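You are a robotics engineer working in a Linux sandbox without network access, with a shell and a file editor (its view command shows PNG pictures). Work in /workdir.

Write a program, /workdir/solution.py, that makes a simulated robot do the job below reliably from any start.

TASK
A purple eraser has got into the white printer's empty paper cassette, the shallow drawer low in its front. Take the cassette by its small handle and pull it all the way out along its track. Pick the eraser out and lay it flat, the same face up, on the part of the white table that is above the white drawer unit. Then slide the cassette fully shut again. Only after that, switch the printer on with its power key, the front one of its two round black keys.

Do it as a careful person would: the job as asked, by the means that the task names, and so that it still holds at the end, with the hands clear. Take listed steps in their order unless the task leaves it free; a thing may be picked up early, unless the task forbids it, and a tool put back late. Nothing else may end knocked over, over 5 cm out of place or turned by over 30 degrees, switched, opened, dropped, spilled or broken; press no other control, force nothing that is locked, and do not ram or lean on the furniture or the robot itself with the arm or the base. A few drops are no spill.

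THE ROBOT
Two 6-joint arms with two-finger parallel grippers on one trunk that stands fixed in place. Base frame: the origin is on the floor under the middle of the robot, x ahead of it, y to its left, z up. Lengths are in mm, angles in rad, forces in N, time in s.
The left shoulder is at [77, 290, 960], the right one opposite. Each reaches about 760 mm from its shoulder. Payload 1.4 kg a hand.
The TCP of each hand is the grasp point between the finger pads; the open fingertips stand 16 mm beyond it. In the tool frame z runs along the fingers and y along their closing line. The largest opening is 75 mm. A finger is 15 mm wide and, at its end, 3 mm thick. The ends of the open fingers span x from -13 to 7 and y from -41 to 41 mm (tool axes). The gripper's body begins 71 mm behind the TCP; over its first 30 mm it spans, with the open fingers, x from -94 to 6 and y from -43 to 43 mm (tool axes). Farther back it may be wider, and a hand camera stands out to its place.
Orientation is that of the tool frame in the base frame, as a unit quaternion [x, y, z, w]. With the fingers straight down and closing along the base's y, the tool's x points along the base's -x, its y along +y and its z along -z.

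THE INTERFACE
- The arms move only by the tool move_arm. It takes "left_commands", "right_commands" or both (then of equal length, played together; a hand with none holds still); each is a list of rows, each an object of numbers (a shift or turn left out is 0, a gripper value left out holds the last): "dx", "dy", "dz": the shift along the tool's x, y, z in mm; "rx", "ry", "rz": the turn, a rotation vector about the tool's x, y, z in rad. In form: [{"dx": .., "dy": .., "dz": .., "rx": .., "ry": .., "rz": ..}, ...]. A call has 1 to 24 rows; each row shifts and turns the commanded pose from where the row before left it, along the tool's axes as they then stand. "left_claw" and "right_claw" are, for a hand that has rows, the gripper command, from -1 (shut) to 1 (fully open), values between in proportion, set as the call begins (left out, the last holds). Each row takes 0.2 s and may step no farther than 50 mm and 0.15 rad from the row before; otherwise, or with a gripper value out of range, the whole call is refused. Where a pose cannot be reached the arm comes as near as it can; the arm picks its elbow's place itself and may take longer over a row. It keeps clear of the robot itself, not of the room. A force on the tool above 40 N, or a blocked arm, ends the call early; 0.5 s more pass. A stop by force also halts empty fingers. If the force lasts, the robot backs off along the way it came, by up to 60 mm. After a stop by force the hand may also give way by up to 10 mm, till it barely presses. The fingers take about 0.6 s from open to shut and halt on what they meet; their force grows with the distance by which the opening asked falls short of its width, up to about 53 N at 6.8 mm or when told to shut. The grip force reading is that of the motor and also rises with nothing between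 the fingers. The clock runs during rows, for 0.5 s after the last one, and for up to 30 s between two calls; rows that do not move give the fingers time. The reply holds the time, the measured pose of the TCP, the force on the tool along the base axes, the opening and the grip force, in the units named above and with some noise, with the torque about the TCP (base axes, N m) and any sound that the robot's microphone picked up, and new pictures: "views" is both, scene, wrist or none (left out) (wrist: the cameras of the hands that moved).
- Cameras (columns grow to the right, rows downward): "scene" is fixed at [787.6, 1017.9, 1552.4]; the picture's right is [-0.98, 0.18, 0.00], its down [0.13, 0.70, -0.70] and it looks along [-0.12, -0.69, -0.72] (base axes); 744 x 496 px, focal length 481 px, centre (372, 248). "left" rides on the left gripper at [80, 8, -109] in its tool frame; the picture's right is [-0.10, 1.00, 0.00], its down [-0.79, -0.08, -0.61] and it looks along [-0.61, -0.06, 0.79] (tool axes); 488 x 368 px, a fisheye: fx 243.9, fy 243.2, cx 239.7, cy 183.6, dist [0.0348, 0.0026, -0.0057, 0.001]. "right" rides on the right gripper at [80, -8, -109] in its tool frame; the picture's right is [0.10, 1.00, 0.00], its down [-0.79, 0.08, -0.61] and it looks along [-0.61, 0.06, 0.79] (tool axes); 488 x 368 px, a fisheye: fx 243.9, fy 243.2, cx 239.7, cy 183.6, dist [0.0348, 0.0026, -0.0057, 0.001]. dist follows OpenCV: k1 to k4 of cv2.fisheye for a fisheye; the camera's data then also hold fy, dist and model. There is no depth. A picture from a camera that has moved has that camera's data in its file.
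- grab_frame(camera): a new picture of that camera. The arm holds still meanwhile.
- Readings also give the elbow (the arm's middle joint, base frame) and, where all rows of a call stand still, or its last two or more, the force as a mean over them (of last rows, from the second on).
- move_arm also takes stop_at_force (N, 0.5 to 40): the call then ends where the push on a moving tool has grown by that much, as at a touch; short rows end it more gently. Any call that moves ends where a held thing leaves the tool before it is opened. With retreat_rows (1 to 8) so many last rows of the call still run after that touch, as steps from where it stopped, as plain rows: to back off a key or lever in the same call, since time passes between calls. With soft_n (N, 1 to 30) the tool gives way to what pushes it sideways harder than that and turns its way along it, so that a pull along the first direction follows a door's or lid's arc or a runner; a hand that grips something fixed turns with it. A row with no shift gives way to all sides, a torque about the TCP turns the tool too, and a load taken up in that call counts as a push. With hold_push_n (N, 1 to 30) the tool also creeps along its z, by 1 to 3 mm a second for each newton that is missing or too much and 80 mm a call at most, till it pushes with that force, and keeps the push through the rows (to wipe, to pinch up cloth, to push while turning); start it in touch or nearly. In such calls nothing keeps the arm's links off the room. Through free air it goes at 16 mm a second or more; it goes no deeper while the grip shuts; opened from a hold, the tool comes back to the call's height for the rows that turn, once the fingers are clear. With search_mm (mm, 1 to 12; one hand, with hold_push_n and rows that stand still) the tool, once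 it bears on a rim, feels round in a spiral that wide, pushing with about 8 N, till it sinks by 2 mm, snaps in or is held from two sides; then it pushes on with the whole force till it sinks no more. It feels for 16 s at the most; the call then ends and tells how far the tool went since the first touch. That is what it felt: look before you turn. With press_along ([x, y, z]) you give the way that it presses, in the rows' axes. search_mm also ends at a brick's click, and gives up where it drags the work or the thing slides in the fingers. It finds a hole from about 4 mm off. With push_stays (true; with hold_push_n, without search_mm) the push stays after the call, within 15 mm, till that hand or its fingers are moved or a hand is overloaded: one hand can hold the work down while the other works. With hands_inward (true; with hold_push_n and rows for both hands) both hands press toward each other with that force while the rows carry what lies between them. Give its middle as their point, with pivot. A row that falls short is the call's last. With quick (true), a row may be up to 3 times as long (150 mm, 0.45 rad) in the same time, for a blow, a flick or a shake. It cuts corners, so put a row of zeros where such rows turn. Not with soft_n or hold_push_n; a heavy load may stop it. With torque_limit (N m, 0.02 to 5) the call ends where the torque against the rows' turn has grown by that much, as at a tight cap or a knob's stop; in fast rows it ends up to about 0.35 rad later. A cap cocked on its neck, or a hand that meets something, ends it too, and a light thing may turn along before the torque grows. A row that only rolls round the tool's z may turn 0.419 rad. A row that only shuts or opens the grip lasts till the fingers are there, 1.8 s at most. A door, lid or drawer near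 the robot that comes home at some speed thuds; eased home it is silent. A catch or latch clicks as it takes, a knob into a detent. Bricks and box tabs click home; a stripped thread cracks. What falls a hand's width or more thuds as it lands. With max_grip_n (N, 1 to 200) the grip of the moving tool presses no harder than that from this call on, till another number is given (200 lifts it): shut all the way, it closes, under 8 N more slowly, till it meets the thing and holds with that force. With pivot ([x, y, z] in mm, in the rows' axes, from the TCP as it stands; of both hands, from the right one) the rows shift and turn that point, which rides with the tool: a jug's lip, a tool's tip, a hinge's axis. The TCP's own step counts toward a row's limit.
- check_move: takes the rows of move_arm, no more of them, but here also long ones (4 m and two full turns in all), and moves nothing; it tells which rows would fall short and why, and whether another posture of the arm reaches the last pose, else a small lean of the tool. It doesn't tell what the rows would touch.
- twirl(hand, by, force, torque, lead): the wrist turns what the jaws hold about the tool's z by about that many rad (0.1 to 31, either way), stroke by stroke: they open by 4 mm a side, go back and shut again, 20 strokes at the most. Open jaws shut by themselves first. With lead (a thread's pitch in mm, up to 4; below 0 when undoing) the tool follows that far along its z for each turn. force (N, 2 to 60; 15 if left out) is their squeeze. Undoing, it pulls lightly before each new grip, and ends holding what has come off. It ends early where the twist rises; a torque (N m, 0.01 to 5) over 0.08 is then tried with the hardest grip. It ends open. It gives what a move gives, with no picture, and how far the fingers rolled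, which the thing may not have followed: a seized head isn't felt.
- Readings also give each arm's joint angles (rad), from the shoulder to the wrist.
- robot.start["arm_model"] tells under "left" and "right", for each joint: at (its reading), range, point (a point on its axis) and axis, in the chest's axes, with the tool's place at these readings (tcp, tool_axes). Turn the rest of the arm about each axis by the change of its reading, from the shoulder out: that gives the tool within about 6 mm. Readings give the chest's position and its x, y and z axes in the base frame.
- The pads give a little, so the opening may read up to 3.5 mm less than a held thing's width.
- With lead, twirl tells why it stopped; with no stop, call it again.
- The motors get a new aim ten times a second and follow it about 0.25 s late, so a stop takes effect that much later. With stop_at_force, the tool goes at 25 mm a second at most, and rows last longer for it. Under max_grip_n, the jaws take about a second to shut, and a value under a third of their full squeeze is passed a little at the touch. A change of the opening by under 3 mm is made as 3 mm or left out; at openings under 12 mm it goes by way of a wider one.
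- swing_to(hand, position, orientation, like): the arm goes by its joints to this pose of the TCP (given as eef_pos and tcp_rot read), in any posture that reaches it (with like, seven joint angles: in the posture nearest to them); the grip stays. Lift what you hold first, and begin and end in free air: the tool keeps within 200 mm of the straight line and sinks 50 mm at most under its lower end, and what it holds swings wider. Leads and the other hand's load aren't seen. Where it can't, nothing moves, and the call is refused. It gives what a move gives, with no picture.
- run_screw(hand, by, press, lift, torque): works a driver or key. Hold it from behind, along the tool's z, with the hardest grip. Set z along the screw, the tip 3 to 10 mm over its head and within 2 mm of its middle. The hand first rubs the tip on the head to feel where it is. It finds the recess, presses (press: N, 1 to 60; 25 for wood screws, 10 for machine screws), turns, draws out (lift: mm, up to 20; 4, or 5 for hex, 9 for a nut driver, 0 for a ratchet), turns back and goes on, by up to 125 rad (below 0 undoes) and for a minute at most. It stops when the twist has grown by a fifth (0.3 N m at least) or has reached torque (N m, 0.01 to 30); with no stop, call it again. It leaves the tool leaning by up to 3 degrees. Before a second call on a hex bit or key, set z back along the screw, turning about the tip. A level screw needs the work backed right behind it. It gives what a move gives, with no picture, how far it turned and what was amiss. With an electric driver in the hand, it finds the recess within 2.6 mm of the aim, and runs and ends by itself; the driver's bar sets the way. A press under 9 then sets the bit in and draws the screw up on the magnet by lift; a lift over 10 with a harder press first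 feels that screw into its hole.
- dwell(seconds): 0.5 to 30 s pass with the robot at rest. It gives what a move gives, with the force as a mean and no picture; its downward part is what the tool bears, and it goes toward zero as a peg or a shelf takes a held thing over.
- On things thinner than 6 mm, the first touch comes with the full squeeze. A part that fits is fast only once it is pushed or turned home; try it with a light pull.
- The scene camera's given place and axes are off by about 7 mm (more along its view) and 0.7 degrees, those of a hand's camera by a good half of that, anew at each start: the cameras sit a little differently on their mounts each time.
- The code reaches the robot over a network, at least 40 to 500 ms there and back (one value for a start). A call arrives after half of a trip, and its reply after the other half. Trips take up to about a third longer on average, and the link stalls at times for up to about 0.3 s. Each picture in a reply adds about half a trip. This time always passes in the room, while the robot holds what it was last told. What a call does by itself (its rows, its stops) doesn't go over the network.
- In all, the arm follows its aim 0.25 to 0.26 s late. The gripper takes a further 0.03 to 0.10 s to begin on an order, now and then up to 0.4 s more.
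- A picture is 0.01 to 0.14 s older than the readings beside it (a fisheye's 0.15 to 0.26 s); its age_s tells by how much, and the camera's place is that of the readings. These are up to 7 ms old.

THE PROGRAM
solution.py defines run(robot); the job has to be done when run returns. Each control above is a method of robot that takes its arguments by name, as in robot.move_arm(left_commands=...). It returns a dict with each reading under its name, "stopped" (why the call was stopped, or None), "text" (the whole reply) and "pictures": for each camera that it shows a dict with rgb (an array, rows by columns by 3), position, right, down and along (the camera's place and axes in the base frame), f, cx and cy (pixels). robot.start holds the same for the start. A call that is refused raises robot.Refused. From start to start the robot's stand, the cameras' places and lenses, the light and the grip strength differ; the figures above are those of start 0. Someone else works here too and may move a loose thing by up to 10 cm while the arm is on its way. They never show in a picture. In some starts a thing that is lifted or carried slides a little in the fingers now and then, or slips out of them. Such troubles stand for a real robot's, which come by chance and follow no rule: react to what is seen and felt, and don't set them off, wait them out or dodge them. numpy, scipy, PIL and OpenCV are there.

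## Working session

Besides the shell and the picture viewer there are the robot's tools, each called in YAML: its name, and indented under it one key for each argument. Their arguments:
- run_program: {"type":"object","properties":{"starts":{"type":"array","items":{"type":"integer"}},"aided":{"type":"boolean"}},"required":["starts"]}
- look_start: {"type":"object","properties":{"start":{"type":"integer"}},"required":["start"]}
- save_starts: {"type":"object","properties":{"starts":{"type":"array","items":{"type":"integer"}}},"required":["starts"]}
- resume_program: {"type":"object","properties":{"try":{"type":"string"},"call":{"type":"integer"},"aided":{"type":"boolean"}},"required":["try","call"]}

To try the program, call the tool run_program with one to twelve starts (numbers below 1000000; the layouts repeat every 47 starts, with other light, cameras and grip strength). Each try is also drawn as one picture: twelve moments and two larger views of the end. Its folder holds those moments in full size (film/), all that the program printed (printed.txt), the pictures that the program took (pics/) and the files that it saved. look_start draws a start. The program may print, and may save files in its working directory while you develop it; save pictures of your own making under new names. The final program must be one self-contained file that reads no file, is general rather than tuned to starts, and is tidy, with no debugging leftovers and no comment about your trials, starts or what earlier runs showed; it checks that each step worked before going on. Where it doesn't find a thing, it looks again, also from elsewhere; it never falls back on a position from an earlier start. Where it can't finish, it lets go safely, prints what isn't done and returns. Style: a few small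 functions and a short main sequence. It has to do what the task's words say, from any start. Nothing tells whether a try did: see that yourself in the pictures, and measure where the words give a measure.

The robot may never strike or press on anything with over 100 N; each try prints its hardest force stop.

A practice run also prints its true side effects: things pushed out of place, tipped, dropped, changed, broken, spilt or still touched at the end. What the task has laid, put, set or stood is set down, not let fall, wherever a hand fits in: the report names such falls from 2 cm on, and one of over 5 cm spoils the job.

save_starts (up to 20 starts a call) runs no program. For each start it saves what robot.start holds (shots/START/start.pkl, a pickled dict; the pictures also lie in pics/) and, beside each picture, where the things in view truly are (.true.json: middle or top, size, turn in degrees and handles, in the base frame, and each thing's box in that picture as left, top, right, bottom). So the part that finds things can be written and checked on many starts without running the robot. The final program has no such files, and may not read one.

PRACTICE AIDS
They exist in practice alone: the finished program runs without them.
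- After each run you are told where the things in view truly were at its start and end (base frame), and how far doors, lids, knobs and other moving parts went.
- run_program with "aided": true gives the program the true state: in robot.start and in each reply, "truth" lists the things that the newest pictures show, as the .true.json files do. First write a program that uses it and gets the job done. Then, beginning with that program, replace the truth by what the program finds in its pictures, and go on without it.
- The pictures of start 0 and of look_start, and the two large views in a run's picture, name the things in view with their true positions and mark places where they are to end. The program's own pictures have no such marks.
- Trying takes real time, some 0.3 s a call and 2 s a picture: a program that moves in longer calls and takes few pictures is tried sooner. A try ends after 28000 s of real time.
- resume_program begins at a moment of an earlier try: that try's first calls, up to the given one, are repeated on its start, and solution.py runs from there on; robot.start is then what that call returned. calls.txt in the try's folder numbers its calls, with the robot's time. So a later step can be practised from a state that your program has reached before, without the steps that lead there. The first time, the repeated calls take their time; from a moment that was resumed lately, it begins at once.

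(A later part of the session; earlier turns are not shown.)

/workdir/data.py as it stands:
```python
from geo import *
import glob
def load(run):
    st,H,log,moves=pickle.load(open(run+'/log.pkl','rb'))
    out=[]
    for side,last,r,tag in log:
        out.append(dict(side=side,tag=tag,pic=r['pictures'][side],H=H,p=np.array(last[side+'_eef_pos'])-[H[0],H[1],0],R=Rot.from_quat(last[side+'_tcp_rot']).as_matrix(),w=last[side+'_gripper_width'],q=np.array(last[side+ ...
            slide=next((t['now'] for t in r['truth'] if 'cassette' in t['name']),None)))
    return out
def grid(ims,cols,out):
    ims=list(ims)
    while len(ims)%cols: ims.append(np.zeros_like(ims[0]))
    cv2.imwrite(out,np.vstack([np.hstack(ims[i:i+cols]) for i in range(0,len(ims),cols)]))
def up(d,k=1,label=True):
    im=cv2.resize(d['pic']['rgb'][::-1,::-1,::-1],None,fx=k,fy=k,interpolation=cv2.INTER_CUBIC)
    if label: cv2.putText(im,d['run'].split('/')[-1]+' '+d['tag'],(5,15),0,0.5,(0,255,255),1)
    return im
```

```bash
cd /workdir && cat src/f_job.py src/z_dev.py x_stage.py sm.py
```

```text
# ---------------------------------------------------------------- the job

HANDLE_AXES = attitude(45, 0, 90)
SURVEYS = [((440, -60, 935), attitude(40, 0, 85)), ((420, -20, 950), attitude(25)),
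           ((420, -170, 950), attitude(25)), ((380, 30, 980), attitude(30, 15, 85)),
           ((380, -220, 980), attitude(30, 0, 85))]
OTHER_STANDPOINTS = np.array([(0, 0, 0), (-20, 15, 15), (-15, -20, 30), (-40, 0, 45)])


class Job:
    def __init__(self, robot):
        self.left, self.right = Hand(robot, "left"), Hand(robot, "right")
        self.slide, self.table, self.unit_y, self.spot = 0.0, TableMap(), None, None

    def views(self, hand, position, axes, **options):
        """Views of the desk from that pose and, as more are wanted, from others near by."""
        for offset in OTHER_STANDPOINTS:
            hand.move(position + offset, axes, **options)
            view = hand.look(self.slide)
            if view:
                yield view

    def look_from(self, hand, position, axes, **options):
        for view in self.views(hand, position, axes, **options):
            return view
        raise Trouble(f"the {hand.side} camera can't make out the printer")

    def park(self, hand):
        hand.rise_to(880)
        home = np.array([330, 300 * hand.outward, 960]) + hand.error[:3]
        hand.move(home, attitude(15), opening=75)

    def find_printer(self):
        self.left.calibrate()
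        self.park(self.left)
        self.right.calibrate()
        for position, axes in SURVEYS:
            self.right.move(position + self.right.error[:3], axes)
            view = self.right.look(self.slide)
            if view:
                self.left.error[:2], self.slide = view.x[:2], view.x[6]
                return self.park(self.right)
        raise Trouble("the printer was not found")

    def find_unit(self):
        for y in (380, 480, 260):
            for view in self.views(self.left, np.array([-260, y, 950]), attitude(20, -10)):
                self.unit_y = find_drawer_unit(view)
                if self.unit_y is not None:
                    return
        raise Trouble("the drawer unit was not found")

    def find_spot(self):
        """Choose a bare place over the drawer unit that is open toward the table's front."""
        places = [np.array([x, self.unit_y + y, TABLE_TOP]) for x in (-5, 10, 25) for y in range(-160, 161, 10)]

        def room(place):
            return self.table.room(place, np.r_[LANE_X, place[1:]])

        for count, y in enumerate((60, -20, -100, 20, -60, 100), 1):
            self.table.add(self.look_from(self.left, np.array([-95, self.unit_y + y, 905]), attitude(35, -5)))
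            self.spot = max(places, key=lambda place: min(room(place), 50) - 0.02 * place[1] - 0.2 * abs(place[0] - 10))
            if count >= 3 and room(self.spot) > 50 - 3 * count:
                return
        raise Trouble("there is no bare place on the table above the drawer unit")

    def look_at_handle(self, back):
        position = HANDLE - self.slide * X - back * HANDLE_AXES[:, 2]
        self.slide = self.look_from(self.right, position, HANDLE_AXES, opening=19).x[6].clip(0, TRAVEL)

    def take_handle(self):
        self.look_at_handle(45)
        for back in (32, 20, 12, 6):
            self.right.move(HANDLE - self.slide * X - back * HANDLE_AXES[:, 2], HANDLE_AXES, step=6)
        self.right.grip(0)
        if not 2.5 < self.right.opening < 9:
            raise Trouble("the handle was missed")

    def run_cassette(self, goal):
        """With the handle held, draw the cassette along its track till it meets the stop."""
        hand, length = self.right, abs(goal - self.slide)
        way, start, origin = X * np.sign(self.slide - goal), self.right.position, self.slide
        gone, idle = 0.0, 0
        try:
            hand.shift(way * max(length - 6, 0), step=9)
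            for _ in range(12):
                before = (hand.position - start) @ way
                hand.shift(4 * way, step=2)
                gone = (hand.position - start) @ way
                idle = idle + 1 if gone - before < 1.2 and gone > length - 3 else 0
                home = hand.clicked or idle > 3 if goal == 0 else idle > 0
                if home or hand.opening < 2.5 or gone > length + 3:
                    break
            hand.shift(-3 * way)
        finally:
            self.slide = np.clip(origin - (hand.position - start)[0], 0, TRAVEL)

    def set_cassette(self, goal):
        hand = self.right
        self.park(self.left)
        hand.move(HANDLE - self.slide * X + [-90, 0, 130], HANDLE_AXES)
        self.look_at_handle(90)
        for _ in range(4):
            with suppress(Trouble):
                self.take_handle()
                self.run_cassette(goal)
            hand.grip(19)
            hand.shift(-25 * HANDLE_AXES[:, 2], step=8)
            self.look_at_handle(70)
            if abs(self.slide - goal) < 2:
                return self.park(hand)
        raise Trouble(f"the cassette stands {abs(self.slide - goal):.0f} mm short of its stop")

    def seek_eraser(self, near):
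        """Look for the eraser, first from the standpoint nearest to where it was last."""
        stands = [((-120, 90, 905), -45), ((-110, 230, 900), -25), ((-90, self.spot[1] - 40, 900), -5)]
        for offset in OTHER_STANDPOINTS:
            for position, yaw in sorted(stands, key=lambda stand: abs(stand[0][1] - near[1])):
                eraser = find_eraser(self.look_from(self.left, position + offset, attitude(38, yaw), opening=75))
                if eraser:
                    return eraser
        raise Trouble("the eraser is nowhere to be seen lying flat")

    def pick(self, grasp, eraser):
        hand, back = grasp.hand, grasp.run_up
        hand.move(*hand.raised(*grasp.taking(eraser.foot, back), 120), opening=grasp.opening)
        now = find_eraser(self.look_from(hand, *hand.raised(*grasp.taking(eraser.foot, back), 62), step=20))
        if not now or np.linalg.norm(now.foot - eraser.foot) > 8 or abs(heading(now.yaw) @ heading(eraser.yaw)) < 0.98:
            raise Trouble("the eraser has been moved")
        (start, axes), (position, _) = grasp.taking(now.foot, back), grasp.taking(now.foot)
        hand.hover(start, axes)
        try:
            for place in np.linspace(start, position, 4) if back > 2 else []:
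                hand.move(place + Z, axes, step=4)
            hand.sink_to(position[2])
            if np.linalg.norm(hand.position - position) > 6:
                raise Trouble("the fingers don't get down beside the eraser")
            hand.grip(0, 30)
        finally:
            hand.shift(start - position + 0.25 * back * Z, step=5)

    def swing_out(self, eraser):
        hand, (axes, path) = self.right, plan_swing(eraser)
        hand.move(*hand.raised(path[0], axes, 120), opening=0)
        self.look_from(hand, *hand.raised(path[0], axes, 62), step=20)
        hand.hover(path[0], axes)
        try:
            for place in path:
                hand.move(place, axes, step=4)
        finally:
            hand.shift(-15 * axes[:, 0] - 15 * axes[:, 2], step=5)

    def route(self, source, target, yaw):
        """Feet and yaws along which the eraser is carried: low along the table's front, if that is bare."""
        over_rim = TRAY_RIM + 12
        if target[2] == TRAY_FLOOR:
            return [(np.r_[target[:2], over_rim], yaw)]
        first, last = np.array([LANE_X, max(source[1], 135), over_rim]), np.r_[LANE_X, target[1:]]
        height = TABLE_TOP + (18 if self.table.room(first, last) > 15 else 100)
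        route = [(first, LANE_YAW)] if source[1] < 135 else []
        for y in np.linspace(first[1], last[1], 2 + int(abs(last[1] - first[1]) / 90))[1:]:
            route.append((np.array([LANE_X, y, height]), np.interp(y - last[1], (-200, 0), (LANE_YAW, yaw))))
        return route + [(target + 18 * Z, yaw)]

    def carry(self, grasp, source, target, yaw):
        hand = grasp.hand
        hand.rise_to(grasp.taking(np.r_[source[:2], TRAY_RIM + 12 if source[1] < 170 else TABLE_TOP + 18])[0][2])
        for waypoint in self.route(source, target, yaw):
            if abs(hand.opening - grasp.width) > 8:
                raise Trouble("the eraser is not in the hand")
            hand.glide(*grasp.holding(*waypoint))
        hand.hover(*grasp.holding(target, yaw))

    def let_go(self, hand):
        """Set down what the fingers hold, open them and rise."""
        if hand.opening > 8 and hand.reply[hand.side + "_grip_force"] > 8:
            with suppress(Trouble):
                hand.sink_to(TABLE_TOP - 5, gentle=True)
            hand.grip(min(hand.opening + 16, 75))
        hand.rise_to(880)

    def lies_on_spot(self, eraser):
        x, y, z = eraser.foot
        return z == TABLE_TOP and x > TABLE_FRONT + 56 and abs(y - self.unit_y) < UNIT_WIDTH / 2 - 50

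    def move_eraser(self):
        near = HANDLE
        for _ in range(8):
            eraser = self.seek_eraser(near)
            if self.lies_on_spot(eraser):
                return
            move = plan_move(self.left, self.right, eraser, self.spot, self.slide)
            if not move and (eraser.foot[2] != TRAY_FLOOR or eraser.foot[0] < TRAY_MIDDLE[0]):
                raise Trouble("no hand can get a grip on the eraser where it lies")
            hand = move[0].hand if move else self.right
            if hand is self.right:
                self.park(self.left)
            with suppress(Trouble):
                if move:
                    self.pick(move[0], eraser)
                    self.carry(move[0], eraser.foot, *move[1:])
                else:
                    self.swing_out(eraser)
            self.let_go(hand)
            near = hand.position
            if hand is self.right:
                self.park(hand)
        raise Trouble("the eraser could not be laid on the table")

    def switch_on(self):
        """Press the power key till the display is lit. The key toggles, so each press ends at its click."""
        hand, (position, axes) = plan_press(self.left, self.right)
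        self.look_from(hand, position + [-80, 0, 90], axes, opening=0)
        above = hand.raised(position, axes, 55)
        blank = display_tone(self.look_from(hand, *above, step=20))
        for _ in range(5):
            with suppress(Trouble):
                hand.hover(position, axes)
                hand.sink_to(position[2] - 10, press=90, gentle=True)
            hand.rise_to(position[2] + 40)
            if abs(display_tone(self.look_from(hand, *above, step=20)) - blank) > 0.045:
                return self.park(hand)
        raise Trouble("the display stays blank")

    def withdraw(self):
        for hand in (self.left, self.right):
            with suppress(Trouble, hand.robot.Refused):
                self.let_go(hand)
                self.park(hand)


def run(robot):
    job = Job(robot)
    steps = [("find the printer", job.find_printer),
             ("find the drawer unit", job.find_unit),
             ("find a place for the eraser", job.find_spot),
             ("pull the cassette out", lambda: job.set_cassette(TRAVEL)),
             ("lay the eraser on the table", job.move_eraser),
             ("shut the cassette", lambda: job.set_cassette(0.0)),
             ("switch the printer on", job.switch_on)]
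    for number, (_, step) in enumerate(steps):
        try:
            step()
        except (Trouble, robot.Refused) as trouble:
            job.withdraw()
            print(f"Stopped because {trouble}. Not done:", ", ".join(name for name, _ in steps[number:]))
            return


# ---- development logging
import pickle, sys, time, traceback
np.set_printoptions(precision=1, suppress=True, linewidth=200)
_LOG = open("dev.txt", "w"); _PICS = []
def _say(*a): print(*a, file=_LOG, flush=True)
_send, _look, _find, _plan, _run, _loc, _lit, _unit, _press = Hand.send, Hand.look, find_eraser, plan_move, run, View.locate, display_tone, find_drawer_unit, plan_press
_init = Trouble.__init__
def _tr(self, *a): _say("   TROUBLE", *a); print("trouble:", *a); _init(self, *a)
Trouble.__init__ = _tr
def _who():
    f = sys._getframe(2); names = []
    while f and f.f_code.co_name != "run":
        if f.f_code.co_name not in ("<genexpr>", "<lambda>", "shift", "move", "send", "look", "views", "rise"): names.append(f.f_code.co_name)
        f = f.f_back
    return "<".join([n for n in names if n != "hover"][:2])
def send(self, rows, opening=None, **o):
    before, A = self.position, self.read_pose()[1]
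    try: _send(self, rows, opening, **o)
    finally:
        r = self.reply; p = self.position
        if "views" not in o:
            cmd = A @ np.sum([[w.get(k, 0) for k in ("dx", "dy", "dz")] for w in rows], 0)
            _say(r["t"], self.side[0], _who(), "cmd", cmd, "got", p - before, "at", p, "F", np.round(r[self.side + "_contact_force"]), "w", self.opening, r[self.side + "_grip_force"], "el", r[self.side + "_joint angles"][3], r["stopped"] or "", r.get("heard", ""))
def locate(self):
    x0 = self.x.copy(); ok = _loc(self); f = self.last
    _say("   LOOK", len(_PICS), ok, round(f.score, 0), round(f.share, 2), "x", f.x[:3], np.degrees(f.x[3:6]), round(f.x[6], 1), "moved", (f.x - x0)[:3], np.degrees((f.x - x0)[3:6]))
    _PICS.append(dict(read=self.read_pose, mount=self.mount, x0=x0, x=f.x, ok=ok, score=f.score, share=f.share))
    return ok
def look(self, slide):
    v = _look(self, slide)
    _PICS[-1].update(side=self.side, pic=self.reply["pictures"][self.side], w=self.opening, who=_who(), truth=self.reply.get("truth"))
    return v
def find_eraser(view):
    e = _find(view); _say("   ERASER", e); return e
def display_tone(view):
    e = _lit(view); _say("   LIT", round(float(e), 3)); return e
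def find_drawer_unit(view):
    e = _unit(view); _say("   UNIT", e); return e
_fm = fit_mount
def fit_mount(*a):
    f = _fm(*a); _say("   MOUNT", round(f.share, 2), f.x[0]); return f
def plan_move(*a):
    t = time.process_time(); g = _plan(*a)
    _say("   PLAN", a[2].foot[:2].round(), round(a[2].yaw), *((g[0].hand.side, np.array(g[0][1:]).round(), "to", g[1][:2].round()) if g else ["swing"]), "%.0fs" % (time.process_time() - t)); return g
def plan_press(*a):
    g = _press(*a); _say("   PRESS", g[0].side, g[1][0], round(np.degrees(np.arccos(-g[1][1][2, 2])))); return g
Hand.send, Hand.look, View.locate = send, look, locate
def run(robot):
    try:
        _run(robot)
    except Exception:
        _say(traceback.format_exc()); print(traceback.format_exc()[-400:])
    pickle.dump(_PICS, open("looks.pkl", "wb"))


_STAGES = {0: (21, 0), 1: (29, 10), 2: (22, -30), 3: (10, 44), 4: (10, -44), 5: (30, -40), 6: (-10, -40)}
def _push(self, foot, way, length, axes, gap0):
    """Shut fingertips come down at foot and go along way."""
    hand = self.right
    tip = min(FINGERTIP @ axes.T, key=lambda t: t[2])
    position = foot + gap0 * Z - tip
    hand.move(*hand.raised(position, axes, 100), opening=0)
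    self.look_from(hand, *hand.raised(position, axes, 62), step=20)
    hand.hover(position, axes); hand.sink_to(position[2])
    for d in np.linspace(0, length, 2 + int(length / 15))[1:]:
        hand.move(position + way * d, axes, step=5)
    hand.shift(-way * (25 if way[0] > 0 else 8) + 5 * Z, step=6)
    hand.rise_to(860); self.park(hand)

_me0 = Job.move_eraser
def _me(self):
    import os
    number = int(os.getcwd().split("start")[-1]) if "start" in os.getcwd() else _STAGE
    x, y = _STAGES[number % 7]
    e = self.seek_eraser(HANDLE); self.park(self.left)
    if abs(y - e.foot[1]) > 5:
        s = np.sign(y - e.foot[1])
        _push(self, e.foot - s * 41 * Y - 4 * X, s * Y, abs(y - e.foot[1]) + 7, attitude(39), 3)
        e = self.seek_eraser(HANDLE); self.park(self.left)
    if x > e.foot[0]:
        _push(self, e.foot - 21 * X, X, x - e.foot[0] + 7, HANDLE_AXES, 4)
    else:
        _push(self, e.foot + 26 * X, -X, e.foot[0] - x + 13, attitude(30), 3)
    print("staged", (x, y))
    _me0(self)
_STAGE = 0
Job.move_eraser = _me
import sys,re,glob,pickle,numpy as np
for run in sys.argv[1:]:
    T=open(run+'/dev.txt').read().split('\n'); o=[]
    L=pickle.load(open(run+'/looks.pkl','rb'))
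    o.append('M'+'/'.join(l.split()[1] for l in T if 'MOUNT' in l))
    o.append('looks %d fail %d minsc %.0f'%(len(L),sum(not d['ok'] for d in L),min([d['score'] for d in L if d['ok']] or [0])))
    for l in T:
        if 'PLAN' in l or 'PRESS' in l: o.append(re.sub(r'\s+',' ',l.replace('PLAN','').replace('PRESS','K')).replace('. ',' ').strip())
        if 'LIT' in l: o.append(l.split()[1])
        if 'TROUBLE' in l or 'Error' in l: o.append(l.strip()[:90])
        if 'ERASER None' in l: o.append('noER')
        if l.endswith('click') or l.endswith('thud'): o.append(l.split()[-1]+':'+l.split()[2][:7])
    z=[float(re.search(r'at \[\s*(\S+)\s+(\S+)\s+([\d.]+)',l).group(3)) for l in T if ' l glide' in l]
    if z: o.append('carry z '+' '.join('%.0f'%v for v in z))
    print(run[5:],' | '.join(o))
```

run_program:
  starts: [151,152,153]

```text
start 151: the program ran to its end; ended at 423 s after 248 calls; force stops 0; side effects: none; picture: runs/018_start151/film.png
truly, at the start (base frame, mm): printer paper cassette middle [750.0, -83.0, 770.0], slid to 0.0 (shut 0.0, open 125.0); white table top [750.0, 430.0, 757.0], turned -90.0 degrees; printer power key middle [724.0, 25.0, 817.0], slid to -0.0 (shut 0.0, open 2.0)
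truly, at the end (base frame, mm): printer paper cassette middle [642.0, -80.0, 770.0], slid to 112.1 (shut 0.0, open 125.0); eraser middle [713.0, -75.0, 775.0], turned -88.0 degrees; white table top [750.0, 430.0, 757.0], turned -90.0 degrees; printer power key middle [730.0, 27.0, 817.0], slid to -0.0 (shut 0.0, open 2.0); roll end cap middle [582.0, -502.0, 908.0], turned -90.0 degrees; roll end cap middle [584.0, -554.0, 909.0], turned -90.0 degrees; hole punch lever middle [710.0, 212.0, 815.0], turned to -0.0 degrees (shut 0.0, open 16.0); roll end cap middle [581.0, -636.0, 917.0], turned -90.0 degrees; roll end cap middle [579.0, -641.0, 857.0], turned -90.0 degrees
truly, parts that move: printer paper cassette slides from 0 (shut) to 125 (open) mm: 0 at the start, 0 to 125 on the way, 112.1 at the end; printer power key slides from 0 (shut) to 2 (open) mm: -0 at the start, -0 to -0 on the way, -0 at the end; hole punch lever turns from 0 (shut) to 16 (open) degrees: -0 at the start, -0 to -0 on the way, -0 at the end; printer print key slides from 0 (shut) to 2 (open) mm: -0 at the start, -0 to -0 on the way, -0 at the end; printer lid turns from 0 (shut) to 85 (open) degrees: -0 at the start, -0 to -0 on the way, -0 at the end; stapler arm turns from 0 (shut) to 9 (open) degrees: -0 at the start, -0 to -0 on the way, -0 at the end; top white drawer unit drawer slides from 0 (shut) to 265 (open) mm: 0 at the start, 0 to 0 on the way, 0 at the end; swatch book cover turns from 0 (shut) to 180 (open) degrees: -0 at the start, -0 to -0 on the way, -0 at the end
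staged (10, -44)
trouble: the eraser is nowhere to be seen lying flat
Stopped because the eraser is nowhere to be seen lying flat. Not done: lay the eraser on the table, shut the cassette, switch the printer on

start 152: the program ran to its end; ended at 388 s after 255 calls; force stops 0; side effects: none; picture: runs/018_start152/film.png
truly, at the start (base frame, mm): printer paper cassette middle [700.0, -83.0, 770.0], slid to 0.0 (shut 0.0, open 125.0); white table top [700.0, 430.0, 757.0], turned -90.0 degrees; printer power key middle [674.0, 25.0, 817.0], slid to -0.0 (shut 0.0, open 2.0); hole punch lever middle [660.0, 212.0, 815.0], turned to -0.0 degrees (shut 0.0, open 16.0); hole punch middle [670.0, 210.0, 776.0], turned -100.0 degrees; printer print key middle [714.0, 25.0, 831.0], slid to -0.0 (shut 0.0, open 2.0); roll end cap middle [532.0, -502.0, 908.0], turned -90.0 degrees
truly, at the end (base frame, mm): printer paper cassette middle [579.0, -83.0, 770.0], slid to 121.2 (shut 0.0, open 125.0); eraser middle [644.0, -124.0, 775.0], turned -90.0 degrees; white table top [700.0, 430.0, 757.0], turned -90.0 degrees; printer power key middle [674.0, 25.0, 817.0], slid to -0.0 (shut 0.0, open 2.0); roll end cap middle [532.0, -502.0, 908.0], turned -90.0 degrees; roll end cap middle [534.0, -554.0, 909.0], turned -90.0 degrees; hole punch lever middle [660.0, 212.0, 815.0], turned to -0.0 degrees (shut 0.0, open 16.0); roll end cap middle [531.0, -636.0, 917.0], turned -90.0 degrees; hole punch middle [670.0, 210.0, 776.0], turned -100.0 degrees; roll end cap middle [529.0, -641.0, 857.0], turned -90.0 degrees; glitter gold vinyl roll middle [696.0, -502.0, 908.0], turned -90.0 degrees; printer lid middle [734.0, -220.0, 842.0], turned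 to -0.0 degrees (shut 0.0, open 85.0); pale vinyl roll middle [713.0, -501.0, 965.0], turned -90.0 degrees; roll end cap middle [532.0, -690.0, 973.0], turned -90.0 degrees; pearl vinyl roll middle [718.0, -502.0, 1018.0], turned -90.0 degrees; matt red vinyl roll middle [708.0, -505.0, 851.0], turned -90.0 degrees
truly, parts that move: printer paper cassette slides from 0 (shut) to 125 (open) mm: 0 at the start, 0 to 125 on the way, 121.2 at the end; printer power key slides from 0 (shut) to 2 (open) mm: -0 at the start, -0 to -0 on the way, -0 at the end; hole punch lever turns from 0 (shut) to 16 (open) degrees: -0 at the start, -0 to -0 on the way, -0 at the end; printer print key slides from 0 (shut) to 2 (open) mm: -0 at the start, -0 to -0 on the way, -0 at the end; stapler arm turns from 0 (shut) to 9 (open) degrees: -0 at the start, -0 to -0 on the way, -0 at the end; printer lid turns from 0 (shut) to 85 (open) degrees: -0 at the start, -0 to -0 on the way, -0 at the end; top white drawer unit drawer slides from 0 (shut) to 265 (open) mm: 0 at the start, 0 to 0 on the way, 0 at the end; swatch book cover turns from 0 (shut) to 180 (open) degrees: -0 at the start, -0 to -0 on the way, -0 at the end
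staged (30, -40)
trouble: the eraser has been moved
trouble: the eraser has been moved
trouble: the eraser has been moved
trouble: the eraser has been moved
trouble: the eraser has been moved
trouble: the eraser is nowhere to be seen lying flat
Stopped because the eraser is nowhere to be seen lying flat. Not done: lay the eraser on the table, shut the cassette, switch the printer on

start 153: the program ran to its end; ended at 359 s after 245 calls; force stops 0; side effects: none; picture: runs/018_start153/film.png
truly, at the start (base frame, mm): printer paper cassette middle [650.0, -133.0, 770.0], slid to 0.0 (shut 0.0, open 125.0); white table top [650.0, 380.0, 757.0], turned -90.0 degrees; printer power key middle [624.0, -25.0, 817.0], slid to -0.0 (shut 0.0, open 2.0); roll end cap middle [482.0, -552.0, 908.0], turned -90.0 degrees; printer lid middle [684.0, -270.0, 842.0], turned to -0.0 degrees (shut 0.0, open 85.0); hole punch lever middle [610.0, 162.0, 815.0], turned to -0.0 degrees (shut 0.0, open 16.0); printer print key middle [664.0, -25.0, 831.0], slid to -0.0 (shut 0.0, open 2.0); roll end cap middle [484.0, -604.0, 909.0], turned -90.0 degrees; transfer printer middle [695.0, -244.0, 813.0], turned -90.0 degrees
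truly, at the end (base frame, mm): printer paper cassette middle [650.0, -133.0, 770.0], slid to 0.1 (shut 0.0, open 125.0); eraser middle [573.0, 421.0, 763.0], turned 0.0 degrees; white table top [650.0, 380.0, 757.0], turned -90.0 degrees; printer power key middle [624.0, -25.0, 817.0], slid to -0.0 (shut 0.0, open 2.0); roll end cap middle [482.0, -552.0, 908.0], turned -90.0 degrees; roll end cap middle [484.0, -604.0, 909.0], turned -90.0 degrees; hole punch lever middle [610.0, 162.0, 815.0], turned to -0.0 degrees (shut 0.0, open 16.0); printer lid middle [683.0, -270.0, 842.0], turned to -0.0 degrees (shut 0.0, open 85.0); hole punch middle [620.0, 160.0, 776.0], turned -100.0 degrees; glitter gold vinyl roll middle [646.0, -552.0, 908.0], turned -90.0 degrees; stapler arm middle [700.0, 348.0, 798.0], turned to -0.0 degrees (shut 0.0, open 9.0); pale vinyl roll middle [663.0, -551.0, 965.0], turned -90.0 degrees; roll end cap middle [481.0, -686.0, 917.0], turned -90.0 degrees; pearl vinyl roll middle [668.0, -552.0, 1018.0], turned -90.0 degrees; transfer printer middle [695.0, -244.0, 813.0], turned -90.0 degrees; stapler middle [700.0, 350.0, 773.0], turned -82.0 degrees
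truly, parts that move: printer paper cassette slides from 0 (shut) to 125 (open) mm: 0 at the start, 0 to 125 on the way, 0.1 at the end; printer power key slides from 0 (shut) to 2 (open) mm: -0 at the start, -0 to 0.6 on the way, -0 at the end; printer lid turns from 0 (shut) to 85 (open) degrees: -0 at the start, -0 to -0 on the way, -0 at the end; hole punch lever turns from 0 (shut) to 16 (open) degrees: -0 at the start, -0 to -0 on the way, -0 at the end; printer print key slides from 0 (shut) to 2 (open) mm: -0 at the start, -0 to -0 on the way, -0 at the end; stapler arm turns from 0 (shut) to 9 (open) degrees: -0 at the start, -0 to -0 on the way, -0 at the end; top white drawer unit drawer slides from 0 (shut) to 265 (open) mm: 0 at the start, 0 to 0 on the way, 0 at the end; swatch book cover turns from 0 (shut) to 180 (open) degrees: -0 at the start, -0 to -0 on the way, -0 at the end
staged (-10, -40)
```

```bash
cd /workdir && python3 sm.py runs/018_*; grep -n -E "LOOK|ERASER|PLAN|TROUBLE" runs/018_start152/dev.txt | tail -62 | cut -c1-200
```

```text
018_start151 M0.97/0.96 | looks 46 fail 0 minsc 41 | noER | noER | noER | noER | noER | noER | noER | noER | noER | [22 14.] 314 swing 3s | noER | noER | noER | noER | noER | noER | noER | noER | noER | [41 27.] 92 swing 3s | noER | noER | noER | noER | noER | noER | noER | noER | noER | noER | noER | noER | TROUBLE the eraser is nowhere to be seen lying flat
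018_start152 M0.96/0.97 | looks 54 fail 0 minsc 46 | noER | [ 21 -35.] 319 right [ 54 -11 30 15 0 53 0.] to [-45 0.] 1s | TROUBLE the eraser has been moved | noER | noER | noER | noER | [ 20 -34.] 320 right [ 48 -10 30 15 0 53 0.] to [-45 0.] 1s | TROUBLE the eraser has been moved | noER | noER | noER | noER | [ 20 -34.] 321 right [48 -9 30 15 0 53 0.] to [-45 0.] 1s | noER | TROUBLE the eraser has been moved | noER | noER | noER | noER | [ 21 -35.] 323 right [ 51 -12 25 15 0 54 0.] to [-45 0.] 1s | noER | TROUBLE the eraser has been moved | noER | [ 22 -36.] 312 swing 3s | noER | noER | noER | noER | [ 21 -35.] 324 right [ 51 -11 25 15 0 54 0.] to [-45 0.] 1s | noER | TROUBLE the eraser has been moved | noER | noER | noER | noER | noER | noER | noER | noER | noER | noER | noER | noER | TROUBLE the eraser is nowhere to be seen lying flat
018_start153 M0.96/0.97 | looks 25 fail 2 minsc 32 | [-10 -41.] 271 left [ 54 -59 30 15 -4 4 0.] to [-45 0.] 3s | [-37 -10.] 301 left [ 48 -59 0 0 0 0 0.] to [ 10 548.] 0s | click:run_cas | K right [ 54.3 106.5 832.5] 48 | -0.214 | click:sink_to | -0.534 | carry z 806 813 789 792 789 789 797 794
180:   LOOK 26 True 76.0 0.86 x [-620.2   82.8    5.6] [-1.6 -1.7  1.7] 122.2 moved [ 0.5 -0.5 -0. ] [-0.   0.1 -0.2]
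181:   ERASER None
182:   TROUBLE the eraser has been moved
187:   LOOK 27 True 142.0 0.69 x [-616.7   86.6   -0.5] [0.1 0.1 0.7] 121.7 moved [ 1.1  2.4 -0.8] [0.2 0.1 0.4]
188:   ERASER None
190:   LOOK 28 True 171.0 0.74 x [-617.7   84.7    0.2] [-0.1  0.1  0.4] 121.5 moved [-1.1 -1.9  0.7] [-0.2 -0.1 -0.3]
191:   ERASER None
193:   LOOK 29 True 89.0 0.75 x [-616.2   86.1    1.9] [-0.5  0.1  0.3] 124.6 moved [1.6 1.4 1.8] [-0.4  0.1 -0. ]
194:   ERASER None
196:   LOOK 30 True 152.0 0.71 x [-617.2   85.6   -0.4] [-0.  -0.1  0.5] 121.5 moved [-1.  -0.5 -2.4] [ 0.5 -0.2  0.2]
197:   ERASER None
199:   LOOK 31 True 175.0 0.74 x [-617.7   84.6    0.6] [-0.2  0.1  0.2] 121.5 moved [-0.5 -1.   1. ] [-0.2  0.2 -0.3]
200:   ERASER Eraser(foot=array([ 20.9, -35.1, 769. ]), yaw=np.float64(323.3299457751906))
201:   PLAN [ 21. -35.] 323 right [ 51. -12.  25.  15.   0.  54.   0.] to [-45.   0.] 1s
205:   LOOK 32 True 83.0 0.81 x [-620.4   83.1    5.7] [-1.6 -1.6  1.7] 122.3 moved [-0.2  0.3  0.1] [-0.   0.1  0. ]
206:   ERASER None
207:   TROUBLE the eraser has been moved
212:   LOOK 33 True 142.0 0.7 x [-617.    85.8   -0.7] [ 0.1 -0.   0.5] 121.9 moved [ 0.7  1.2 -1.3] [ 0.3 -0.1  0.4]
213:   ERASER None
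215:   LOOK 34 True 171.0 0.74 x [-617.9   84.6    0. ] [-0.1  0.   0.3] 121.7 moved [-0.9 -1.2  0.7] [-0.2  0.  -0.2]
216:   ERASER Eraser(foot=array([ 21.7, -35.8, 769. ]), yaw=np.float64(311.7365914889523))
217:   PLAN [ 22. -36.] 312 swing 3s
221:   LOOK 35 True 46.0 0.7 x [-620.8   83.3   10.4] [-2.  -1.5  1.3] 123.2 moved [-0.4  0.2  4.7] [-0.4  0.1 -0.5]
249:   LOOK 36 True 142.0 0.7 x [-616.5   86.6   -0.7] [ 0.1 -0.   0.7] 121.4 moved [ 1.4  2.  -0.7] [ 0.2 -0.1  0.3]
250:   ERASER None
252:   LOOK 37 True 168.0 0.74 x [-617.6   84.4   -0.2] [-0.1  0.1  0.2] 121.1 moved [-1.1 -2.2  0.5] [-0.2  0.2 -0.4]
253:   ERASER None
255:   LOOK 38 True 87.0 0.75 x [-616.2   86.1    1.8] [-0.5  0.1  0.2] 124.6 moved [1.5 1.8 2. ] [-0.4  0.  -0.1]
256:   ERASER None
258:   LOOK 39 True 151.0 0.71 x [-617.    85.5   -0.5] [-0.  -0.1  0.5] 121.3 moved [-0.9 -0.6 -2.2] [ 0.5 -0.2  0.3]
259:   ERASER None
261:   LOOK 40 True 173.0 0.74 x [-617.7   84.1    0.6] [-0.1  0.1  0.2] 121.0 moved [-0.7 -1.4  1. ] [-0.1  0.2 -0.3]
262:   ERASER Eraser(foot=array([ 20.9, -34.6, 769. ]), yaw=np.float64(324.17362601436747))
263:   PLAN [ 21. -35.] 324 right [ 51. -11.  25.  15.   0.  54.   0.] to [-45.   0.] 1s
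267:   LOOK 41 True 78.0 0.79 x [-620.4   82.6    6. ] [-1.7 -1.6  1.6] 121.5 moved [ 0.3 -0.7 -4.4] [ 0.3 -0.1  0.3]
268:   ERASER None
269:   TROUBLE the eraser has been moved
274:   LOOK 42 True 143.0 0.7 x [-616.5   86.3   -0.3] [0.1 0.1 0.5] 121.3 moved [ 1.2  2.2 -0.9] [ 0.2 -0.1  0.4]
275:   ERASER None
277:   LOOK 43 True 168.0 0.73 x [-617.5   84.8    0.4] [-0.1  0.1  0.2] 121.2 moved [-1.  -1.6  0.7] [-0.1  0.1 -0.3]
278:   ERASER None
280:   LOOK 44 True 85.0 0.75 x [-616.8   86.1    2.1] [-0.5  0.2  0.4] 124.6 moved [0.7 1.4 1.7] [-0.4  0.   0.2]
281:   ERASER None
283:   LOOK 45 True 149.0 0.7 x [-616.8   85.8   -0.5] [-0.   0.   0.5] 121.1 moved [ 0.  -0.3 -2.6] [ 0.5 -0.1  0.1]
284:   ERASER None
286:   LOOK 46 True 174.0 0.74 x [-617.9   84.1    0.4] [-0.2  0.1  0.1] 121.0 moved [-1.1 -1.7  0.9] [-0.2  0.  -0.3]
287:   ERASER None
289:   LOOK 47 True 99.0 0.77 x [-616.9   84.9    2.6] [-0.4  0.1  0.3] 124.6 moved [1.  0.8 2.3] [-0.2  0.   0.1]
290:   ERASER None
292:   LOOK 48 True 151.0 0.72 x [-617.    85.6   -1. ] [0.1 0.  0.5] 121.3 moved [-0.1  0.7 -3.6] [ 0.5 -0.1  0.2]
293:   ERASER None
295:   LOOK 49 True 170.0 0.74 x [-617.8   84.1    0.2] [-0.2  0.2  0.2] 120.9 moved [-0.7 -1.5  1.1] [-0.2  0.1 -0.3]
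296:   ERASER None
298:   LOOK 50 True 98.0 0.78 x [-616.5   86.     2. ] [-0.5  0.1  0.4] 124.6 moved [1.2 1.8 1.9] [-0.3 -0.1  0.2]
299:   ERASER None
301:   LOOK 51 True 151.0 0.71 x [-616.8   85.9   -0.7] [0.  0.1 0.4] 120.9 moved [-0.2 -0.  -2.7] [0.5 0.  0. ]
302:   ERASER None
304:   LOOK 52 True 178.0 0.75 x [-617.6   84.1    0.5] [-0.1  0.1  0.2] 120.8 moved [-0.9 -1.9  1.1] [-0.1  0.1 -0.3]
305:   ERASER None
307:   LOOK 53 True 105.0 0.79 x [-616.3   85.1    2.2] [-0.4  0.1  0.3] 124.6 moved [1.3 1.1 1.7] [-0.3 -0.1  0.2]
308:   ERASER None
309:   TROUBLE the eraser is nowhere to be seen lying flat
```

```bash
cd /workdir && grep -n -E "_push|LOOK|ERASER|PLAN|TROUBLE" runs/018_start151/dev.txt | tail -70 | cut -c1-190; cat t_ov.py
```

```text
123:173.9 r rise_to<_push cmd [20.4  7.5 70.5] got [11.6  7.1 48.2] at [-41.4 -30.2 837.8] F [ 7.  3. -1.] w 0.0 45.5 el 0.407  
124:175.3 r rise_to<_push cmd [ 4.5  1.7 22.3] got [ 3.3  0.3 20.2] at [-38.1 -29.9 858. ] F [-5. -1. -2.] w 0.0 45.4 el 0.394  
127:180.2 r park<_push cmd [-298.8 -196.5   22.2] got [-291.2 -193.6   72.9] at [-322.  -221.3  966.8] F [3. 0. 2.] w 75.1 0.1 el 1.916  
129:   LOOK 13 True 123.0 0.65 x [-665.5   90.5   -1.9] [-1.4  1.6 -0.1] 113.4 moved [ 2.1  3.5 -0.9] [0.5 0.5 0.4]
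130:   ERASER None
132:   LOOK 14 True 158.0 0.71 x [-667.5   88.1   -0.9] [-1.9  1.2 -0.3] 113.6 moved [-1.9 -2.4  0.9] [-0.4 -0.4 -0.2]
133:   ERASER None
135:   LOOK 15 True 79.0 0.72 x [-666.4   88.     2.2] [-2.8 -0.  -0.5] 124.6 moved [ 1.1 -0.1  3.2] [-0.9 -1.3 -0.2]
136:   ERASER None
138:   LOOK 16 True 137.0 0.67 x [-666.2   89.2   -1.8] [-1.5  1.5 -0.2] 113.2 moved [ 0.1  1.2 -4. ] [1.3 1.6 0.3]
139:   ERASER None
141:   LOOK 17 True 161.0 0.71 x [-667.9   86.8   -0.3] [-1.9  1.2 -0.5] 113.7 moved [-1.7 -2.4  1.5] [-0.5 -0.4 -0.3]
142:   ERASER None
144:   LOOK 18 True 83.0 0.72 x [-666.2   87.7    2.8] [-2.7 -0.1 -0.3] 124.6 moved [1.6 0.9 3.1] [-0.8 -1.2  0.2]
145:   ERASER None
147:   LOOK 19 True 130.0 0.67 x [-666.    89.3   -2.4] [-1.4  1.6 -0.3] 113.3 moved [ 0.2  1.6 -5.2] [1.3 1.7 0. ]
148:   ERASER None
150:   LOOK 20 True 161.0 0.72 x [-667.1   86.7   -1.2] [-1.8  1.3 -0.6] 113.0 moved [-1.1 -2.6  1.2] [-0.4 -0.3 -0.3]
151:   ERASER None
153:   LOOK 21 True 92.0 0.75 x [-666.4   87.2    3.1] [-2.6  0.2 -0.4] 124.6 moved [0.8 0.4 4.3] [-0.8 -1.2  0.2]
154:   ERASER Eraser(foot=array([ 22.2,  14. , 769. ]), yaw=np.float64(314.290930490695))
155:   PLAN [22. 14.] 314 swing 3s
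159:   LOOK 22 True 51.0 0.62 x [-669.2   82.2    9.7] [ 1.  -4.1 -0.3] 110.1 moved [-14.8   5.3   5.2] [-0.2 -1.7  0.8]
190:   LOOK 23 True 128.0 0.67 x [-665.4   90.7   -1.9] [-1.4  1.5 -0. ] 113.9 moved [ 1.   3.5 -5. ] [1.2 1.3 0.4]
191:   ERASER None
193:   LOOK 24 True 162.0 0.72 x [-667.5   87.9   -0.8] [-1.9  1.1 -0.4] 114.1 moved [-2.2 -2.8  1.1] [-0.5 -0.4 -0.4]
194:   ERASER None
196:   LOOK 25 True 80.0 0.72 x [-666.8   87.5    2.1] [-2.6  0.  -0.4] 124.6 moved [ 0.8 -0.4  2.9] [-0.7 -1.1  0.1]
197:   ERASER None
199:   LOOK 26 True 133.0 0.66 x [-665.9   88.9   -1.5] [-1.5  1.4 -0.3] 113.5 moved [ 0.9  1.4 -3.6] [1.2 1.4 0. ]
200:   ERASER None
202:   LOOK 27 True 162.0 0.71 x [-667.8   86.7   -0.4] [-1.9  1.  -0.5] 113.8 moved [-1.9 -2.2  1.1] [-0.4 -0.4 -0.1]
203:   ERASER None
205:   LOOK 28 True 85.0 0.73 x [-666.4   87.1    3.1] [-2.7  0.1 -0.5] 124.6 moved [1.5 0.4 3.5] [-0.8 -0.9 -0. ]
206:   ERASER None
208:   LOOK 29 True 133.0 0.68 x [-666.1   89.1   -2.1] [-1.3  1.6 -0.2] 113.9 moved [ 0.3  1.9 -5.2] [1.4 1.5 0.3]
209:   ERASER None
211:   LOOK 30 True 161.0 0.72 x [-667.    87.1   -1.3] [-1.8  1.3 -0.6] 113.5 moved [-1.  -2.   0.9] [-0.5 -0.3 -0.4]
212:   ERASER None
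214:   LOOK 31 True 92.0 0.75 x [-667.    86.3    2.8] [-2.5 -0.  -0.3] 124.6 moved [ 0.  -0.8  4.1] [-0.7 -1.3  0.2]
215:   ERASER None
217:   LOOK 32 True 140.0 0.68 x [-665.6   89.5   -1.9] [-1.4  1.5 -0.3] 113.4 moved [ 1.4  3.1 -4.7] [1.2 1.5 0.1]
218:   ERASER Eraser(foot=array([ 41.3,  27. , 769. ]), yaw=np.float64(91.9164747574619))
219:   PLAN [41. 27.] 92 swing 3s
223:   LOOK 33 True 41.0 0.7 x [-673.    81.6   14.9] [ 0.9 -2.8 -0.1] 114.7 moved [-3.8 -0.7  5.1] [-0.1  1.3  0.2]
249:   LOOK 34 True 105.0 0.59 x [-671.1   86.5   -1.7] [-1.5  1.6  0.5] 111.9 moved [-5.5 -3.   0.2] [-0.1  0.1  0.8]
250:   ERASER None
252:   LOOK 35 True 139.0 0.64 x [-666.1   81.5   -4.5] [-2.1  0.9 -0.4] 107.0 moved [ 5.  -5.  -2.8] [-0.6 -0.7 -1. ]
253:   ERASER None
255:   LOOK 36 True 80.0 0.71 x [-677.4   87.4    3.7] [-2.9  0.3  0.1] 124.6 moved [-11.2   5.9   8.2] [-0.8 -0.6  0.6]
256:   ERASER None
258:   LOOK 37 True 117.0 0.6 x [-666.2   84.5   -6.4] [-1.7  0.9  0.2] 100.6 moved [ 11.2  -3.  -10.1] [1.1 0.6 0.1]
259:   ERASER None
261:   LOOK 38 True 142.0 0.64 x [-665.3   80.7   -4.9] [-2.2  0.7 -0.3] 106.7 moved [ 0.9 -3.7  1.5] [-0.4 -0.2 -0.5]
262:   ERASER None
264:   LOOK 39 True 85.0 0.71 x [-678.2   90.4    5.6] [-2.8  0.4 -0.1] 124.6 moved [-12.9   9.7  10.5] [-0.6 -0.3  0.2]
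265:   ERASER None
267:   LOOK 40 True 131.0 0.65 x [-668.6   84.9   -4.4] [-1.6  1.5  0.3] 101.7 moved [  9.5  -5.5 -10. ] [1.2 1.1 0.3]
268:   ERASER None
270:   LOOK 41 True 141.0 0.65 x [-665.7   81.4   -6. ] [-2.1  0.9 -0.3] 106.5 moved [ 3.  -3.5 -1.7] [-0.5 -0.6 -0.6]
271:   ERASER None
273:   LOOK 42 True 93.0 0.75 x [-676.8   86.8    3.6] [-2.7  0.4  0.1] 124.6 moved [-11.1   5.4   9.7] [-0.6 -0.5  0.4]
274:   ERASER None
276:   LOOK 43 True 106.0 0.59 x [-671.4   85.    -2. ] [-1.5  1.6  0.4] 111.4 moved [ 5.3 -1.8 -5.6] [1.2 1.2 0.4]
277:   ERASER None
279:   LOOK 44 True 141.0 0.64 x [-665.4   81.    -6.1] [-2.2  0.7 -0.5] 107.0 moved [ 6.  -3.9 -4.1] [-0.7 -0.9 -0.9]
280:   ERASER None
282:   LOOK 45 True 95.0 0.72 x [-677.1   89.4    6.2] [-2.8  0.3 -0.2] 124.6 moved [-11.7   8.4  12.2] [-0.7 -0.4  0.4]
283:   ERASER None
284:   TROUBLE the eraser is nowhere to be seen lying flat
import sys,pickle,cv2,numpy as np
from core import *
from data import grid
k=float(sys.argv[2]); ims=[]
for a in sys.argv[3:]:
    run,i=a.split(':'); d=pickle.load(open('runs/'+run+'/looks.pkl','rb'))[int(i)]
    v=View(Picture(d['pic']),d['read'],d['mount'],d['w'],d['x'])
    im=cv2.resize(d['pic']['rgb'][:,:,::-1],None,fx=k,fy=k,interpolation=cv2.INTER_CUBIC)
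    for p in v.picture.project(v.seen(v.x,v.visible(v.x))[0]): cv2.circle(im,tuple(np.int32((p+.5)*k)),1,(0,0,255),-1)
    for p in v.picture.project((finger_edges(d['w'])['at']-d['mount'][0])@d['mount'][1]): cv2.circle(im,tuple(np.int32((p+.5)*k)),1,(0,255,0),-1)
    im=im[::-1,::-1].copy(); cv2.putText(im,f"{a} {d['who']} {d['mount'][0].round(1)}",(5,15),0,0.45,(0,255,255),1); ims.append(im)
grid(ims,int(sys.argv[1]),'pics/show.png')
```

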